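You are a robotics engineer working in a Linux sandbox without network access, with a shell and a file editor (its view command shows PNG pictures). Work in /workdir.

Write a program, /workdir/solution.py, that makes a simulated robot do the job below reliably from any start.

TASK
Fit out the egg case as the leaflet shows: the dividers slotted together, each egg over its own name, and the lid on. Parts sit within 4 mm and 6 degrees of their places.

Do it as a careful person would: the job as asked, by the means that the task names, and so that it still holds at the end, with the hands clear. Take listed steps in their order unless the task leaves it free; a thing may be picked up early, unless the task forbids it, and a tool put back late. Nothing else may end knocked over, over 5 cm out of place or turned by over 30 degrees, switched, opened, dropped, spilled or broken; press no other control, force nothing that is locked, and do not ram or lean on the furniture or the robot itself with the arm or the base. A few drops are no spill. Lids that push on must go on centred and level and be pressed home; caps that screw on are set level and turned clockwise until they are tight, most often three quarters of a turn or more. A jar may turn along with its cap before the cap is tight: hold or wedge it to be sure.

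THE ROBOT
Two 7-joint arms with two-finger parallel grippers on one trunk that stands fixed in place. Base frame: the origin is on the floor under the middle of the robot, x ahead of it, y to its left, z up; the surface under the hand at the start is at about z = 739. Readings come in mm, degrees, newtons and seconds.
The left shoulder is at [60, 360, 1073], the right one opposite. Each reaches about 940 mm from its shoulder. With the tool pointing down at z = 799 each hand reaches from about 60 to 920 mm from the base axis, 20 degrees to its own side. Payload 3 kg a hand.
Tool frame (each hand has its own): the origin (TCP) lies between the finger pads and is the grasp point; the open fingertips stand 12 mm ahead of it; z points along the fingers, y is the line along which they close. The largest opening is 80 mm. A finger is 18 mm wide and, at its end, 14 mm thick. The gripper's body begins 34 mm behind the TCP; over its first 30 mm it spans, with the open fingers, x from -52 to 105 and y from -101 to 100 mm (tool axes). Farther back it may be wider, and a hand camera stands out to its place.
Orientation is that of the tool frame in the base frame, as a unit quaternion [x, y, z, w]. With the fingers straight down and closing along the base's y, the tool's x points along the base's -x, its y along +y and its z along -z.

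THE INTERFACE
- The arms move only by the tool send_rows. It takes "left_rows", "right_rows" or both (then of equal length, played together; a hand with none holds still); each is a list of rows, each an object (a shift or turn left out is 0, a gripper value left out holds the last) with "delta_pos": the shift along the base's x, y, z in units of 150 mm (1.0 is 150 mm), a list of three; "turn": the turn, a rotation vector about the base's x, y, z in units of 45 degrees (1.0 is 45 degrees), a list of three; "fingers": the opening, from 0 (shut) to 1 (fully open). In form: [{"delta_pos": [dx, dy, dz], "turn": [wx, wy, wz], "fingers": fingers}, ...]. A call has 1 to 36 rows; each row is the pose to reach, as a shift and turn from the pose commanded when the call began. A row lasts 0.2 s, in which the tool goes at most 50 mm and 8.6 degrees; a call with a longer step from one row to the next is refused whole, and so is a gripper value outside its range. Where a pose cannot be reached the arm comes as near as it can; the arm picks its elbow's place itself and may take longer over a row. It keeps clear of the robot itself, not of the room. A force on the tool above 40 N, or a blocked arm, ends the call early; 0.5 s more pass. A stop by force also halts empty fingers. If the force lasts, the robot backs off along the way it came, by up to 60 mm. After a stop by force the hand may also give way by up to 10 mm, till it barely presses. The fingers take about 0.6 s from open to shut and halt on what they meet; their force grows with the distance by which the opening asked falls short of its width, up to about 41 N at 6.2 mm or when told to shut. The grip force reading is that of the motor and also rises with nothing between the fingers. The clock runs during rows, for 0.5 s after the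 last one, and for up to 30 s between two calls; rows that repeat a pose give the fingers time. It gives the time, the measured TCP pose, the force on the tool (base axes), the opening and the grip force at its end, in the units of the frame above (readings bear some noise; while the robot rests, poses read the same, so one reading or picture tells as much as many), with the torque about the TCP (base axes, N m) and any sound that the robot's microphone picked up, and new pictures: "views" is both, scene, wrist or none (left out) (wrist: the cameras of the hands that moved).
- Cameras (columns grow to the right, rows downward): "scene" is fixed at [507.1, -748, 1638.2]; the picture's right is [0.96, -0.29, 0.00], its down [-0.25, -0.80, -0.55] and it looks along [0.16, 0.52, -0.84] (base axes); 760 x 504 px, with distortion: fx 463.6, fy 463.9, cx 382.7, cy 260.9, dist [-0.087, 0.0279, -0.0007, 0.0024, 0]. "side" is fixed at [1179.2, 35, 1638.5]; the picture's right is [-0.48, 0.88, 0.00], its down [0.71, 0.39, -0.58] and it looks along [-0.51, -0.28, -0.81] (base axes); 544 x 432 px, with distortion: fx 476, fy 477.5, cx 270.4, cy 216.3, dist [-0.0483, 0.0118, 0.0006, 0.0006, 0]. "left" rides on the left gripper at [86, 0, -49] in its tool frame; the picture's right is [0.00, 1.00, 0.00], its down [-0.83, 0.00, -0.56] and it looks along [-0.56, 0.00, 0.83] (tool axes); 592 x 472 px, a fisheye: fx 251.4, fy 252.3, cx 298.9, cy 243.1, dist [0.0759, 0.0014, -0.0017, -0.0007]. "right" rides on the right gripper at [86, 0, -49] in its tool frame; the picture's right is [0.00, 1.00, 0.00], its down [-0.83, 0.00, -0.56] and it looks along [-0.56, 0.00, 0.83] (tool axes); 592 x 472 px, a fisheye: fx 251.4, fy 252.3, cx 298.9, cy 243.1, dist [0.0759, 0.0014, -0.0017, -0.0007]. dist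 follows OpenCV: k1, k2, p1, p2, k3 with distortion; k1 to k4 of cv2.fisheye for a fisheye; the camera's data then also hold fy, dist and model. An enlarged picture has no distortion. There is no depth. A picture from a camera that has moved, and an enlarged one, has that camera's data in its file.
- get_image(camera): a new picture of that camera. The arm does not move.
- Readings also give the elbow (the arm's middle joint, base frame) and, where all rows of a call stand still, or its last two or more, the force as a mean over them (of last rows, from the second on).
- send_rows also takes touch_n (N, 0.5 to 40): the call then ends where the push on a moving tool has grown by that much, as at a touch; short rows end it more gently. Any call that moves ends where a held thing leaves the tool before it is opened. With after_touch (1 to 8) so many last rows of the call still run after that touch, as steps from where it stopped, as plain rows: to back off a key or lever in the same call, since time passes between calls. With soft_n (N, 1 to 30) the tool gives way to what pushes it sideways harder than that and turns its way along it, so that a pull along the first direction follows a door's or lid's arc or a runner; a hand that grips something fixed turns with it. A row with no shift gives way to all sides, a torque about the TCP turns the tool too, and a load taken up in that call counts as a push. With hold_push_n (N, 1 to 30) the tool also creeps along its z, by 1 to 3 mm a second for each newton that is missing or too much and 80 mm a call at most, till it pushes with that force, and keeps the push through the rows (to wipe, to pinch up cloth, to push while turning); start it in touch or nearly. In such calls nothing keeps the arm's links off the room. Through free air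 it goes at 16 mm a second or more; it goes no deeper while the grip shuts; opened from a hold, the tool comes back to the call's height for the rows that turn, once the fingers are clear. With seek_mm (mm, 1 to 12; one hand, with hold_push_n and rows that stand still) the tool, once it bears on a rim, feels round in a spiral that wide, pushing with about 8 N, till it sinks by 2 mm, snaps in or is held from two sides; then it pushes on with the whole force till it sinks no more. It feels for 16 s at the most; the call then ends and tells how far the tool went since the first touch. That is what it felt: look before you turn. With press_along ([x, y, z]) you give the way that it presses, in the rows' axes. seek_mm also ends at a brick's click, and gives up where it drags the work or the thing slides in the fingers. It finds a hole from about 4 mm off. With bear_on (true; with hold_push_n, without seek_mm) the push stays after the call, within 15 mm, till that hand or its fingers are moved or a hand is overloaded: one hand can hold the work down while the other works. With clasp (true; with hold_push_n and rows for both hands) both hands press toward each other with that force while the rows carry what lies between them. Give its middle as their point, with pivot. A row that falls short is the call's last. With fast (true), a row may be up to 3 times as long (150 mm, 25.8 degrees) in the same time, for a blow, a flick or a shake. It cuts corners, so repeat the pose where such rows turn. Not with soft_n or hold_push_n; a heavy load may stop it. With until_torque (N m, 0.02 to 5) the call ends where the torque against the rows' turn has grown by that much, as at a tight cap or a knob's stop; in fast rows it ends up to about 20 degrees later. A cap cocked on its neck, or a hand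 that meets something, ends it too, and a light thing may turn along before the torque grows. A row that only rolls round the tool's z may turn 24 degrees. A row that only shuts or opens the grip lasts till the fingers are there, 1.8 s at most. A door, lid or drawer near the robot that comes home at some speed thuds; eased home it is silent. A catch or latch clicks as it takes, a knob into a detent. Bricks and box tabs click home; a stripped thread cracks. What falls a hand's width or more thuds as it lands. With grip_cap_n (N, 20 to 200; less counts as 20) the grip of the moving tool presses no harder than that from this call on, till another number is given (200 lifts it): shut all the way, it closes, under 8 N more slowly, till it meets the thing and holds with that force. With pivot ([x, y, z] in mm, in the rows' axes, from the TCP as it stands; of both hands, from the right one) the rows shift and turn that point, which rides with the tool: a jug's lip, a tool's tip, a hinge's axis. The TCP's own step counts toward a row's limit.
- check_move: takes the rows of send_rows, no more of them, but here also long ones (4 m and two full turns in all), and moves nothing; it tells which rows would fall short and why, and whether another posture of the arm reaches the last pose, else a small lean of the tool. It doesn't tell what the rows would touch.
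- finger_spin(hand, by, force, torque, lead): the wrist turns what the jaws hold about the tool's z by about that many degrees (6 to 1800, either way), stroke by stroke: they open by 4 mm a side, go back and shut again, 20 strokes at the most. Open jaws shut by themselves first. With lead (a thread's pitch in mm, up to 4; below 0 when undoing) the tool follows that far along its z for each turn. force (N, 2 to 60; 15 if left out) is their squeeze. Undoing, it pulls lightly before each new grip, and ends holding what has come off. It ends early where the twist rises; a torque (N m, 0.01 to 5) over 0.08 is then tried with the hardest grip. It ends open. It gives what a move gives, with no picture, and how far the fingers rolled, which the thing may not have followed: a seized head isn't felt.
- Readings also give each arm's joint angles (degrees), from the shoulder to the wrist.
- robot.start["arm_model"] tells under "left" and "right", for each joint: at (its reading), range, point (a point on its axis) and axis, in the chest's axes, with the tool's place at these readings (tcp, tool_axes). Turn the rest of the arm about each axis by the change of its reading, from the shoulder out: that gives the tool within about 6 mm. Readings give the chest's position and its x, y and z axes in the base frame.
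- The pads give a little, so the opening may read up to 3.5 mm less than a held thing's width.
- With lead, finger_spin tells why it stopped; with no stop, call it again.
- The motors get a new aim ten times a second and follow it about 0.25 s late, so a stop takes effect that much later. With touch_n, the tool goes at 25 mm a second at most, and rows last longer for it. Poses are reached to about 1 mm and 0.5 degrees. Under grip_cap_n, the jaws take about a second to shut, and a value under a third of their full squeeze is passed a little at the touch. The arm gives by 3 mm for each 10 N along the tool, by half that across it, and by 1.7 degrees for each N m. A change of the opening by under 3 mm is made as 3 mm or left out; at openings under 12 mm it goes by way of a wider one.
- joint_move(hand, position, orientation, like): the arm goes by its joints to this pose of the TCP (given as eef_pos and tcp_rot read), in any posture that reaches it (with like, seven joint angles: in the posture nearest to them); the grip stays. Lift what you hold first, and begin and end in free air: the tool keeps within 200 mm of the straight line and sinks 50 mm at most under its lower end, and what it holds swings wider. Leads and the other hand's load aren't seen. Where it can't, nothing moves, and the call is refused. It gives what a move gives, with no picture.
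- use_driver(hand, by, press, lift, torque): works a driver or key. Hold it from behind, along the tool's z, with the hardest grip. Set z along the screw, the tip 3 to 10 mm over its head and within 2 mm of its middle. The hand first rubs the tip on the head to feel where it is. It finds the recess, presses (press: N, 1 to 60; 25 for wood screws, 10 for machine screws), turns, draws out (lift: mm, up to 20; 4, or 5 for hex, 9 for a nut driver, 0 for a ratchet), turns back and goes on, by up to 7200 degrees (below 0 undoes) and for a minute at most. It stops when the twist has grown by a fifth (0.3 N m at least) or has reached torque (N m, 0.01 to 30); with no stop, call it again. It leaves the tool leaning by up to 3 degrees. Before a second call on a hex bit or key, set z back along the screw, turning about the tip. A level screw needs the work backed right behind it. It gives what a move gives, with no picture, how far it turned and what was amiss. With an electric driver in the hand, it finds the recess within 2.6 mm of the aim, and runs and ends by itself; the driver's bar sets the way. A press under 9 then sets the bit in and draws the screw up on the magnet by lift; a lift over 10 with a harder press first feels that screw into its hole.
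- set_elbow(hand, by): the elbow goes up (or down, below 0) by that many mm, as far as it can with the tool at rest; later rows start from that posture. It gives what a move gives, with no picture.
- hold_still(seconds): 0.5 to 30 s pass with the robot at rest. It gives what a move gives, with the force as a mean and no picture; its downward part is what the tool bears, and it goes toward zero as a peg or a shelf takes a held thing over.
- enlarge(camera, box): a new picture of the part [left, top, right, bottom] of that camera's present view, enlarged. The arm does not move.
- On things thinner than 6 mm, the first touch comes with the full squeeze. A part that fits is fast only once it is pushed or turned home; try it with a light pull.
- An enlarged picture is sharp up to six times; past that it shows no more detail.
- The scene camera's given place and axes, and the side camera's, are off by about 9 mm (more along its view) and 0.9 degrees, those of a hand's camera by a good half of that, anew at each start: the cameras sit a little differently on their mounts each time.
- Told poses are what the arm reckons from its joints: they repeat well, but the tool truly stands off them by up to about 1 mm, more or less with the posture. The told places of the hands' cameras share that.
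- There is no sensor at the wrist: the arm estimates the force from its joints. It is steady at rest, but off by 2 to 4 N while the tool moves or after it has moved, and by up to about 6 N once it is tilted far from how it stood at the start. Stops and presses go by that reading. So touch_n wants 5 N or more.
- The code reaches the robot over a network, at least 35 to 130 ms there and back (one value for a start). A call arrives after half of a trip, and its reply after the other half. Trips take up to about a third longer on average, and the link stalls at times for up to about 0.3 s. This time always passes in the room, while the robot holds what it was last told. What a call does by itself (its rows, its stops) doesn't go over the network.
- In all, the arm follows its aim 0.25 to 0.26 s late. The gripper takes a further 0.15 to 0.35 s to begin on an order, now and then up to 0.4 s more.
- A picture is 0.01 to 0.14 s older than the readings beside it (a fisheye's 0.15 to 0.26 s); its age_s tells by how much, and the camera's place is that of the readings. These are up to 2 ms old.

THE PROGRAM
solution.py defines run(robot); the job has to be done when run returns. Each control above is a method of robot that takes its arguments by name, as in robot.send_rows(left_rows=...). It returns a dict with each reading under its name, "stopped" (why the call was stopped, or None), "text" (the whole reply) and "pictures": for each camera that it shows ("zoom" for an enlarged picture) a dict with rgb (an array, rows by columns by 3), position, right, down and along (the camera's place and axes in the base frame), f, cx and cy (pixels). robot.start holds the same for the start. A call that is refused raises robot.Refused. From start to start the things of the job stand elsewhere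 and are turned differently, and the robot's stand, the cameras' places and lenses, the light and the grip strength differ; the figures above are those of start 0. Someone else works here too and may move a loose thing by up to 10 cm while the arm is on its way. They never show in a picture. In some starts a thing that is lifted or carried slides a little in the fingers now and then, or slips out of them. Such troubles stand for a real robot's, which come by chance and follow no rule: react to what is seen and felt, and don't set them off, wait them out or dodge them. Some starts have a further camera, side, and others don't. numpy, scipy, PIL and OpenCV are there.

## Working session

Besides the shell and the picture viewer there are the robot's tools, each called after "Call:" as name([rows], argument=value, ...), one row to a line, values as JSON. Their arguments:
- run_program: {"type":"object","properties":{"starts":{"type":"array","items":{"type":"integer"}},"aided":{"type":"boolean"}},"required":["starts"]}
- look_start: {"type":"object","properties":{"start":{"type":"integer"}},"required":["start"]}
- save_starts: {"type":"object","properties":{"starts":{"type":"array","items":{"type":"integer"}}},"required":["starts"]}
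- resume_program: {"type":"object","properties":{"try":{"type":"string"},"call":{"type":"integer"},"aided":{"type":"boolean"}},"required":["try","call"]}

Start 0 reads:
clock: 0.0
left_eef_pos: [526.2, 179.5, 1077.8]
left_tcp_rot: [-0.001, 1.0, 0.0, 0.0]
left_ft_force: [0.0, 0.0, 0.0]
left_ft_torque: [0.0, 0.0, 0.0]
left_width: 80.0
left_grip_force: 0.2
left_joint angles: [16.0, -8.3, 5.0, 127.1, 0.8, 61.2, 20.6]
left_elbow: [92.2, 343.0, 1398.0]
right_eef_pos: [497.6, -355.6, 1077.2]
right_tcp_rot: [-0.002, 1.0, 0.0, 0.001]
right_ft_force: [0.0, 0.0, 0.0]
right_ft_torque: [0.0, 0.0, 0.0]
right_width: 80.0
right_grip_force: 0.1
right_joint angles: [0.6, -19.3, -0.1, 138.4, 0.0, 60.8, 0.4]
right_elbow: [33.9, -359.9, 1399.2]
chest position: [0.0, 0.0, 1072.9]
chest axes: [[1.0, 0.0005, 0.0], [-0.0005, 1.0, 0.0], [0.0, 0.0, 1.0]]
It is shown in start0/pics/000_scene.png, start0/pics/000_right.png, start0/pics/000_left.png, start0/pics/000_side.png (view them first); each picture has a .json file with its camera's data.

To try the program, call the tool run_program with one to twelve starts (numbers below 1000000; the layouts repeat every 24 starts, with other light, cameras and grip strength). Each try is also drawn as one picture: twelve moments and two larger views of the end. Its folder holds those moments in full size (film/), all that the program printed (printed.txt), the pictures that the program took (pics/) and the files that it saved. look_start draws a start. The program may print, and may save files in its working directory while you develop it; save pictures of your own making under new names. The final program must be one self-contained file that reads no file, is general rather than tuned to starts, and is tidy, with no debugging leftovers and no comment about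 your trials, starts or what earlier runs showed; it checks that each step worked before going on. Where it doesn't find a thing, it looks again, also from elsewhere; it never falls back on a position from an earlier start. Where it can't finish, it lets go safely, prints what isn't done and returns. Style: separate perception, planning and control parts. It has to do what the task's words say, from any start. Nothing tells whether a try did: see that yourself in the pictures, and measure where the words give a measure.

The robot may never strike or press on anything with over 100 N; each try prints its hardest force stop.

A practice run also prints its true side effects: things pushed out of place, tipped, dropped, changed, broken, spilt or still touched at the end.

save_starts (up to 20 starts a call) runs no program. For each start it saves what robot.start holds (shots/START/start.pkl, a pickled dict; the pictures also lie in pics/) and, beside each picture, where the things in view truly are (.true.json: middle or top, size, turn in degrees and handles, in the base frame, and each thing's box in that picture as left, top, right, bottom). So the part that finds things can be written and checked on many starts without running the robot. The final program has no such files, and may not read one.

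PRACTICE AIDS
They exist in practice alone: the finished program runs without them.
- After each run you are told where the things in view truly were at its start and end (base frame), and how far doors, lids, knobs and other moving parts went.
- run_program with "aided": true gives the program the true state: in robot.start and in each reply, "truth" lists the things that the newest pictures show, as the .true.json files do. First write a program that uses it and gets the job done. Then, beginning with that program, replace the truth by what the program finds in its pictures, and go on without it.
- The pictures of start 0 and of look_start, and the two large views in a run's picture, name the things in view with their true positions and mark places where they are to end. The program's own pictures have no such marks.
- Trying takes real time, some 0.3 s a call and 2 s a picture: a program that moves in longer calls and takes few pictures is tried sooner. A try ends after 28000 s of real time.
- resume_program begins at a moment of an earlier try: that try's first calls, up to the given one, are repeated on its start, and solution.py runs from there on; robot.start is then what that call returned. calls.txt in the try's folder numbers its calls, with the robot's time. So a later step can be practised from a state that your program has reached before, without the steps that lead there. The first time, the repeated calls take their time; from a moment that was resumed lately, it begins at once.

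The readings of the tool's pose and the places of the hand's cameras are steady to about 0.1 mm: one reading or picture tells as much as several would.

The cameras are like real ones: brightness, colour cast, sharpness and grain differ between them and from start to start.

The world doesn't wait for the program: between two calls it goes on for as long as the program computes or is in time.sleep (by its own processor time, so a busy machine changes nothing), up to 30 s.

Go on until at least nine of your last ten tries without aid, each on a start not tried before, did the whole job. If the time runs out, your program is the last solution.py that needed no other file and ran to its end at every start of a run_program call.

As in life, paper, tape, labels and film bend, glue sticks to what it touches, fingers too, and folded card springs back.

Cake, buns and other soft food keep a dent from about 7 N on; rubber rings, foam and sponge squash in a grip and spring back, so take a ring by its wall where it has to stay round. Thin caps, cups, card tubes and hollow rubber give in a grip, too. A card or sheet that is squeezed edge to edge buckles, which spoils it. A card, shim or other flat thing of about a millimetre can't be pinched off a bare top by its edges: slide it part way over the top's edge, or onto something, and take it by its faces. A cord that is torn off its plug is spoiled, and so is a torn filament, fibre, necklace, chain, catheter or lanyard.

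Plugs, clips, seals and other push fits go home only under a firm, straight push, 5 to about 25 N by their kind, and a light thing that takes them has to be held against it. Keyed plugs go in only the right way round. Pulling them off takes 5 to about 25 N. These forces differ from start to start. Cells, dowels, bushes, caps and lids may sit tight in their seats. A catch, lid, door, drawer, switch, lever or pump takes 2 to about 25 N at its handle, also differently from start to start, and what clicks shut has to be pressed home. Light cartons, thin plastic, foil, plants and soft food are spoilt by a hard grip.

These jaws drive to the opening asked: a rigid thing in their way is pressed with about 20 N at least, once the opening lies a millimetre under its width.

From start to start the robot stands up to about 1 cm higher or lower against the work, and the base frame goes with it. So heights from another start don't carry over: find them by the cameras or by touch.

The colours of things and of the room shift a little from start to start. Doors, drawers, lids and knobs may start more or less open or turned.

```bash
cd /workdir; ls -laR . | head -50; cat start0/pics/*.json | head -150; nproc; python3 -c "import cv2, scipy, numpy; print(cv2.__version__, scipy.__version__, numpy.__version__)"
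```

```text
.:
total 16
drwxr-xr-x  4 agent agent 4096 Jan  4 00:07 .
drwxr-xr-x 22 root  root  4096 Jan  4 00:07 ..
drwxr-xr-x  2 agent agent 4096 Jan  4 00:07 pics
drwxr-xr-x  3 agent agent 4096 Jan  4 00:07 start0

./pics:
total 8
drwxr-xr-x 2 agent agent 4096 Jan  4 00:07 .
drwxr-xr-x 4 agent agent 4096 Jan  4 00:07 ..

./start0:
total 12
drwxr-xr-x 3 agent agent 4096 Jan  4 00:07 .
drwxr-xr-x 4 agent agent 4096 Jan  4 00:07 ..
drwxr-xr-x 2 agent agent 4096 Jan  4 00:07 pics

./start0/pics:
total 1584
drwxr-xr-x 2 agent agent   4096 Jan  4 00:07 .
drwxr-xr-x 3 agent agent   4096 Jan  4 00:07 ..
-rw-r--r-- 1 agent agent    269 Jan  1  1970 000_left.json
-rw-r--r-- 1 agent agent 385154 Jan  1  1970 000_left.png
-rw-r--r-- 1 agent agent    272 Jan  1  1970 000_right.json
-rw-r--r-- 1 agent agent 351046 Jan  1  1970 000_right.png
-rw-r--r-- 1 agent agent    274 Jan  1  1970 000_scene.json
-rw-r--r-- 1 agent agent 505926 Jan  1  1970 000_scene.png
-rw-r--r-- 1 agent agent    274 Jan  1  1970 000_side.json
-rw-r--r-- 1 agent agent 347987 Jan  1  1970 000_side.png
{"position": [440.6, 179.9, 1126.2], "right": [-0.0008, 1.0, -0.0003], "down": [0.827, 0.0009, 0.5622], "along": [0.5622, 0.0002, -0.827], "f": 251.4, "cx": 298.9, "cy": 243.1, "fy": 252.3, "dist": [0.0759, 0.0014, -0.0017, -0.0007], "model": "fisheye", "age_s": 0.204}{"position": [412.9, -354.6, 1124.5], "right": [-0.0029, 1.0, -0.0001], "down": [0.8261, 0.0024, 0.5635], "along": [0.5635, 0.0016, -0.8261], "f": 251.4, "cx": 298.9, "cy": 243.1, "fy": 252.3, "dist": [0.0759, 0.0014, -0.0017, -0.0007], "model": "fisheye", "age_s": 0.197}{"position": [507.1, -748.0, 1638.2], "right": [0.956, -0.2934, 0.0], "down": [-0.2457, -0.8007, -0.5464], "along": [0.1603, 0.5223, -0.8375], "f": 463.6, "cx": 382.7, "cy": 260.9,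 "fy": 463.9, "dist": [-0.087, 0.0279, -0.0007, 0.0024, 0], "model": "radial", "age_s": 0.105}{"position": [1179.2, 35.0, 1638.5], "right": [-0.4825, 0.8759, 0.0], "down": [0.7128, 0.3926, -0.5812], "along": [-0.5091, -0.2804, -0.8138], "f": 476.0, "cx": 270.4, "cy": 216.3, "fy": 477.5, "dist": [-0.0483, 0.0118, 0.0006, 0.0006, 0], "model": "radial", "age_s": 0.079}2
4.12.0 1.16.1 2.3.5
```

View /workdir/start0/pics/000_scene.png

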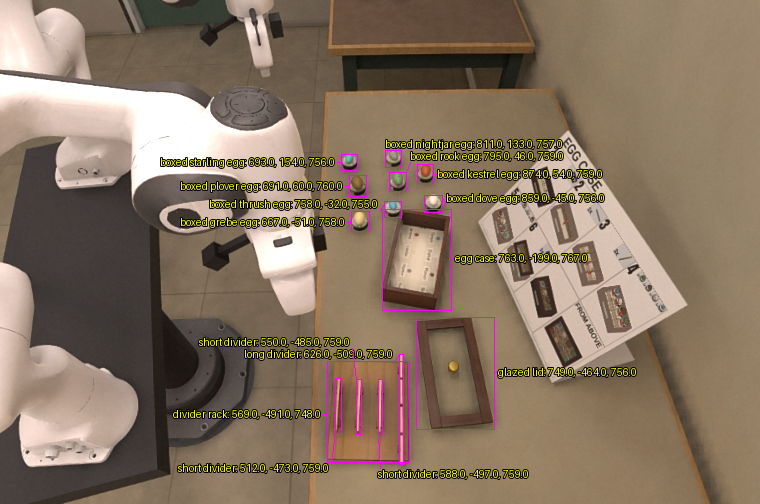

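View /workdir/start0/pics/000_right.png

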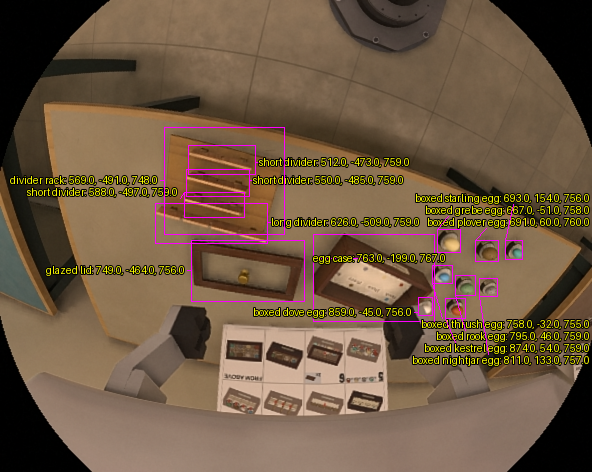

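View /workdir/start0/pics/000_left.png

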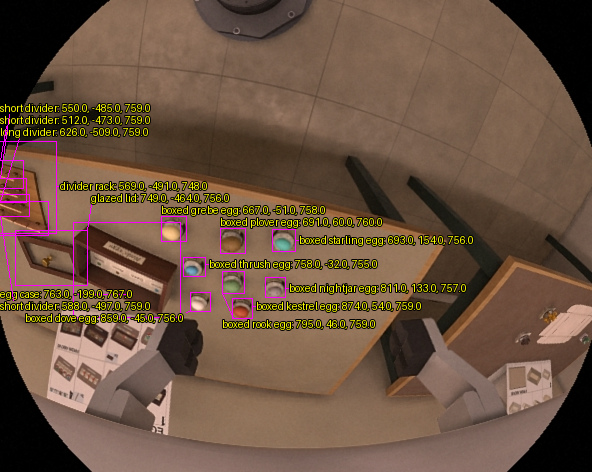

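View /workdir/start0/pics/000_side.png

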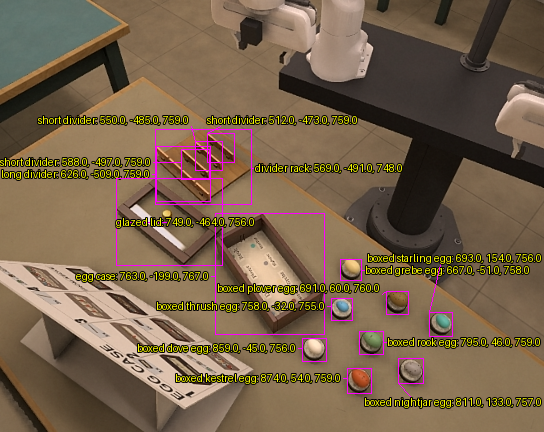

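Call:
save_starts(starts=[0,1,2,3,4,5,6,7,8,9,10,11,12,13,14,15,16,17,18,19])

```text
shots/0: start.pkl, pics/000_scene.true.json, pics/000_right.true.json, pics/000_left.true.json, pics/000_side.true.json
shots/1: start.pkl, pics/000_scene.true.json, pics/000_right.true.json, pics/000_left.true.json, pics/000_side.true.json
shots/2: start.pkl, pics/000_scene.true.json, pics/000_right.true.json, pics/000_left.true.json, pics/000_side.true.json
shots/3: start.pkl, pics/000_scene.true.json, pics/000_right.true.json, pics/000_left.true.json, pics/000_side.true.json
shots/4: start.pkl, pics/000_scene.true.json, pics/000_right.true.json, pics/000_left.true.json, pics/000_side.true.json
shots/5: start.pkl, pics/000_scene.true.json, pics/000_right.true.json, pics/000_left.true.json, pics/000_side.true.json
shots/6: start.pkl, pics/000_scene.true.json, pics/000_right.true.json, pics/000_left.true.json, pics/000_side.true.json
shots/7: start.pkl, pics/000_scene.true.json, pics/000_right.true.json, pics/000_left.true.json, pics/000_side.true.json
shots/8: start.pkl, pics/000_scene.true.json, pics/000_right.true.json, pics/000_left.true.json, pics/000_side.true.json
shots/9: start.pkl, pics/000_scene.true.json, pics/000_right.true.json, pics/000_left.true.json, pics/000_side.true.json
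shots/10: start.pkl, pics/000_scene.true.json, pics/000_right.true.json, pics/000_left.true.json, pics/000_side.true.json
shots/11: start.pkl, pics/000_scene.true.json, pics/000_right.true.json, pics/000_left.true.json, pics/000_side.true.json
shots/12: start.pkl, pics/000_scene.true.json, pics/000_right.true.json, pics/000_left.true.json, pics/000_side.true.json
shots/13: start.pkl, pics/000_scene.true.json, pics/000_right.true.json, pics/000_left.true.json, pics/000_side.true.json
shots/14: start.pkl, pics/000_scene.true.json, pics/000_right.true.json, pics/000_left.true.json, pics/000_side.true.json
shots/15: start.pkl, pics/000_scene.true.json, pics/000_right.true.json, pics/000_left.true.json, pics/000_side.true.json
shots/16: start.pkl, pics/000_scene.true.json, pics/000_right.true.json, pics/000_left.true.json, pics/000_side.true.json
shots/17: start.pkl, pics/000_scene.true.json, pics/000_right.true.json, pics/000_left.true.json, pics/000_side.true.json
shots/18: start.pkl, pics/000_scene.true.json, pics/000_right.true.json, pics/000_left.true.json, pics/000_side.true.json
shots/19: start.pkl, pics/000_scene.true.json, pics/000_right.true.json, pics/000_left.true.json, pics/000_side.true.json
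```

Call:
save_starts(starts=[20,21,22,23,24,25,26,27,28,29,30,31,32,33,34,35,36,37,38,39])

```text
shots/20: start.pkl, pics/000_scene.true.json, pics/000_right.true.json, pics/000_left.true.json, pics/000_side.true.json
shots/21: start.pkl, pics/000_scene.true.json, pics/000_right.true.json, pics/000_left.true.json, pics/000_side.true.json
shots/22: start.pkl, pics/000_scene.true.json, pics/000_right.true.json, pics/000_left.true.json, pics/000_side.true.json
shots/23: start.pkl, pics/000_scene.true.json, pics/000_right.true.json, pics/000_left.true.json, pics/000_side.true.json
shots/24: start.pkl, pics/000_scene.true.json, pics/000_right.true.json, pics/000_left.true.json, pics/000_side.true.json
shots/25: start.pkl, pics/000_scene.true.json, pics/000_right.true.json, pics/000_left.true.json, pics/000_side.true.json
shots/26: start.pkl, pics/000_scene.true.json, pics/000_right.true.json, pics/000_left.true.json, pics/000_side.true.json
shots/27: start.pkl, pics/000_scene.true.json, pics/000_right.true.json, pics/000_left.true.json, pics/000_side.true.json
shots/28: start.pkl, pics/000_scene.true.json, pics/000_right.true.json, pics/000_left.true.json, pics/000_side.true.json
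shots/29: start.pkl, pics/000_scene.true.json, pics/000_right.true.json, pics/000_left.true.json, pics/000_side.true.json
shots/30: start.pkl, pics/000_scene.true.json, pics/000_right.true.json, pics/000_left.true.json, pics/000_side.true.json
shots/31: start.pkl, pics/000_scene.true.json, pics/000_right.true.json, pics/000_left.true.json, pics/000_side.true.json
shots/32: start.pkl, pics/000_scene.true.json, pics/000_right.true.json, pics/000_left.true.json, pics/000_side.true.json
shots/33: start.pkl, pics/000_scene.true.json, pics/000_right.true.json, pics/000_left.true.json, pics/000_side.true.json
shots/34: start.pkl, pics/000_scene.true.json, pics/000_right.true.json, pics/000_left.true.json, pics/000_side.true.json
shots/35: start.pkl, pics/000_scene.true.json, pics/000_right.true.json, pics/000_left.true.json, pics/000_side.true.json
shots/36: start.pkl, pics/000_scene.true.json, pics/000_right.true.json, pics/000_left.true.json, pics/000_side.true.json
shots/37: start.pkl, pics/000_scene.true.json, pics/000_right.true.json, pics/000_left.true.json, pics/000_side.true.json
shots/38: start.pkl, pics/000_scene.true.json, pics/000_right.true.json, pics/000_left.true.json, pics/000_side.true.json
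shots/39: start.pkl, pics/000_scene.true.json, pics/000_right.true.json, pics/000_left.true.json, pics/000_side.true.json
```

```bash
cd /workdir; ls shots/0 shots/0/pics; cat shots/0/pics/000_scene.true.json; echo; python3 -c "
import pickle
d=pickle.load(open('shots/0/start.pkl','rb'))
for k,v in d.items():
    if k=='pictures':
        for c,p in v.items(): print(c,{kk:(vv if kk!='rgb' else vv.shape) for kk,vv in p.items()})
    else: print(k,':',v)
"
```

```text
shots/0:
pics
start.pkl

shots/0/pics:
000_left.json
000_left.png
000_left.true.json
000_right.json
000_right.png
000_right.true.json
000_scene.json
000_scene.png
000_scene.true.json
000_side.json
000_side.png
000_side.true.json
{"time_s": 0.0, "things": [{"name": "egg case", "centre": [763.0, -199.0, 767.0], "size": [222.0, 118.0, 56.0], "yaw": -118.0, "tilt": 0, "foot_top_z": [739.0, 795.0], "box": [382, 209, 451, 310]}, {"name": "long divider", "centre": [626.0, -509.0, 759.0], "size": [203.0, 4.0, 24.0], "yaw": -108.0, "tilt": 0, "foot_top_z": [747.0, 771.0], "box": [399, 354, 403, 464]}, {"name": "short divider", "centre": [512.0, -473.0, 759.0], "size": [98.0, 4.0, 24.0], "yaw": -108.0, "tilt": 0, "foot_top_z": [747.0, 771.0], "box": [335, 378, 341, 433]}, {"name": "short divider", "centre": [550.0, -485.0, 759.0], "size": [98.0, 4.0, 24.0], "yaw": -108.0, "tilt": 0, "foot_top_z": [747.0, 771.0], "box": [356, 379, 361, 434]}, {"name": "short divider", "centre": [588.0, -497.0, 759.0], "size": [98.0, 4.0, 24.0], "yaw": -108.0, "tilt": 0, "foot_top_z": [747.0, 771.0], "box": [378, 379, 382, 435]}, {"name": "boxed thrush egg", "centre": [758.0, -32.0, 755.0], "size": [42.0, 42.0, 31.0], "yaw": -99.0, "tilt": 0, "foot_top_z": [739.0, 770.0], "box": [384, 201, 401, 217]}, {"name": "boxed dove egg", "centre":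 [859.0, -45.0, 756.0], "size": [42.0, 42.0, 34.0], "yaw": -113.0, "tilt": 0, "foot_top_z": [739.0, 773.0], "box": [424, 195, 442, 212]}, {"name": "boxed plover egg", "centre": [691.0, 60.0, 760.0], "size": [42.0, 42.0, 41.0], "yaw": -90.0, "tilt": 0, "foot_top_z": [739.0, 780.0], "box": [349, 175, 366, 196]}, {"name": "boxed rook egg", "centre": [795.0, 46.0, 759.0], "size": [42.0, 42.0, 39.0], "yaw": -97.0, "tilt": 0, "foot_top_z": [739.0, 778.0], "box": [389, 172, 406, 191]}, {"name": "boxed kestrel egg", "centre": [874.0, 54.0, 759.0], "size": [42.0, 42.0, 38.0], "yaw": -109.0, "tilt": 0, "foot_top_z": [739.0, 778.0], "box": [417, 164, 433, 183]}, {"name": "boxed grebe egg", "centre": [667.0, -51.0, 758.0], "size": [42.0, 42.0, 38.0], "yaw": -110.0, "tilt": 0, "foot_top_z": [739.0, 777.0], "box": [351, 211, 369, 231]}, {"name": "boxed nightjar egg", "centre": [811.0, 133.0, 757.0], "size": [42.0, 42.0, 35.0], "yaw": -84.0, "tilt": 0, "foot_top_z": [739.0, 774.0], "box": [385, 150, 401, 167]}, {"name": "boxed starling egg", "centre": [693.0, 154.0, 756.0], "size": [42.0, 42.0, 33.0], "yaw": -116.0, "tilt": 0, "foot_top_z": [739.0, 773.0], "box": [341, 154, 357, 170]}, {"name": "glazed lid", "centre": [749.0, -464.0, 756.0], "size": [222.0, 118.0, 34.0], "yaw": -101.0, "tilt": 0, "foot_top_z": [739.0, 773.0], "box": [416, 317, 494, 429]}, {"name": "divider rack", "centre": [569.0, -491.0, 748.0], "size": [190.0, 150.0, 17.0], "yaw": -108.0, "tilt": 0, "foot_top_z": [739.0, 756.0], "box": [327, 361, 409, 462]}]}
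stopped : None
text : clock: 0.0
left_eef_pos: [526.2, 179.5, 1077.8]
left_tcp_rot: [-0.001, 1.0, 0.0, 0.0]
left_ft_force: [0.0, 0.0, 0.0]
left_ft_torque: [0.0, 0.0, 0.0]
left_width: 80.0
left_grip_force: 0.2
left_joint angles: [16.0, -8.3, 5.0, 127.1, 0.8, 61.2, 20.6]
left_elbow: [92.2, 343.0, 1398.0]
right_eef_pos: [497.6, -355.6, 1077.2]
right_tcp_rot: [-0.002, 1.0, 0.0, 0.001]
right_ft_force: [0.0, 0.0, 0.0]
right_ft_torque: [0.0, 0.0, 0.0]
right_width: 80.0
right_grip_force: 0.1
right_joint angles: [0.6, -19.3, -0.1, 138.4, 0.0, 60.8, 0.4]
right_elbow: [33.9, -359.9, 1399.2]
chest position: [0.0, 0.0, 1072.9]
chest axes: [[1.0, 0.0005, 0.0], [-0.0005, 1.0, 0.0], [0.0, 0.0, 1.0]]
clock : 0.0
left_eef_pos : [526.2, 179.5, 1077.8]
left_tcp_rot : [-0.001, 1.0, 0.0, 0.0]
left_ft_force : [0.0, 0.0, 0.0]
left_ft_torque : [0.0, 0.0, 0.0]
left_width : 80.0
left_grip_force : 0.2
left_joint angles : [16.0, -8.3, 5.0, 127.1, 0.8, 61.2, 20.6]
left_elbow : [92.2, 343.0, 1398.0]
right_eef_pos : [497.6, -355.6, 1077.2]
right_tcp_rot : [-0.002, 1.0, 0.0, 0.001]
right_ft_force : [0.0, 0.0, 0.0]
right_ft_torque : [0.0, 0.0, 0.0]
right_width : 80.0
right_grip_force : 0.1
right_joint angles : [0.6, -19.3, -0.1, 138.4, 0.0, 60.8, 0.4]
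right_elbow : [33.9, -359.9, 1399.2]
chest position : [0.0, 0.0, 1072.9]
chest axes : [[1.0, 0.0005, 0.0], [-0.0005, 1.0, 0.0], [0.0, 0.0, 1.0]]
scene {'position': array([ 507.1, -748. , 1638.2]), 'right': array([ 0.956 , -0.2934,  0.    ]), 'down': array([-0.2457, -0.8007, -0.5464]), 'along': array([ 0.1603,  0.5223, -0.8375]), 'f': 463.6, 'cx': 382.7, 'cy': 260.9, 'fy': 463.9, 'dist': array([-0.087 ,  0.0279, -0.0007,  0.0024,  0.    ]), 'model': 'radial', 'age_s': 0.105, 'rgb': (504, 760, 3)}
right {'position': array([ 412.9, -354.6, 1124.5]), 'right': array([-2.9e-03,  1.0e+00, -1.0e-04]), 'down': array([0.8261, 0.0024, 0.5635]), 'along': array([ 0.5635,  0.0016, -0.8261]), 'f': 251.4, 'cx': 298.9, 'cy': 243.1, 'fy': 252.3, 'dist': array([ 0.0759,  0.0014, -0.0017, -0.0007]), 'model': 'fisheye', 'age_s': 0.197, 'rgb': (472, 592, 3)}
left {'position': array([ 440.6,  179.9, 1126.2]), 'right': array([-8.e-04,  1.e+00, -3.e-04]), 'down': array([0.827 , 0.0009, 0.5622]), 'along': array([ 5.622e-01,  2.000e-04, -8.270e-01]), 'f': 251.4, 'cx': 298.9, 'cy': 243.1, 'fy': 252.3, 'dist': array([ 0.0759,  0.0014, -0.0017, -0.0007]), 'model': 'fisheye', 'age_s': 0.204, 'rgb': (472, 592, 3)}
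side {'position': array([1179.2,   35. , 1638.5]), 'right': array([-0.4825,  0.8759,  0.    ]), 'down': array([ 0.7128,  0.3926, -0.5812]), 'along': array([-0.5091, -0.2804, -0.8138]), 'f': 476.0, 'cx': 270.4, 'cy': 216.3, 'fy': 477.5, 'dist': array([-0.0483,  0.0118,  0.0006,  0.0006,  0.    ]), 'model': 'radial', 'age_s': 0.079, 'rgb': (432, 544, 3)}
arm_model : {'left': {'at': [16.0, -8.35, 4.99, 127.12, 0.83, 61.2, 20.56], 'range': [[-164.0, 164.0], [-99.0, 99.0], [-164.0, 164.0], [6.0, 174.0], [-164.0, 164.0], [-33.0, 179.0], [-209.0, 119.0]], 'point': [[60.0, 360.0, 0.0], [60.0, 360.0, 0.0], [15.9, 372.6, 312.7], [92.1, 343.3, 324.6], [444.0, 210.2, 211.8], [444.0, 210.2, 211.8], [526.4, 179.4, 104.8]], 'axis': [[0.0, 0.0, -1.0], [0.2757, 0.9613, 0.0], [0.1395, -0.04, -0.9894], [0.3573, 0.9339, 0.0126], [-0.8206, 0.3074, 0.4818], [0.3508, 0.9364, 0.0], [0.0002, 0.0, 1.0]], 'slides': [False, False, False, False, False, False, False], 'tcp': [526.4, 179.4, 4.8], 'tool_axes': [[-1.0, -0.0005, 0.0002], [-0.0005, 1.0, 0.0], [-0.0002, 0.0, -1.0]]}, 'right': {'at': [0.63, -19.3, -0.06, 138.38, -0.02, 60.83, 0.45], 'range': [[-164.0, 164.0], [-99.0, 99.0], [-164.0, 164.0], [6.0, 174.0], [-164.0, 164.0], [-33.0, 179.0], [-209.0, 119.0]], 'point': [[60.0, -360.0, 0.0], [60.0, -360.0, 0.0], [-44.4, -361.2, 298.2], [33.4, -360.4, 325.5], [409.1, -356.6, 211.0], [409.1, -356.6, 211.0], [497.2, -355.6, 104.1]], 'axis': [[0.0, 0.0, 1.0], [-0.0111, 0.9999, 0.0], [-0.3305, -0.0037, 0.9438], [-0.0101, 1.0, 0.0003], [0.8739, 0.009, -0.486], [-0.0102, 1.0, 0.0001], [0.0015, 0.0001, -1.0]], 'slides': [False, False, False, False, False, False, False], 'tcp': [497.4, -355.6, 4.1], 'tool_axes': [[-1.0, -0.0024, -0.0015], [-0.0024, 1.0, 0.0001], [0.0015, 0.0001, -1.0]]}}
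```

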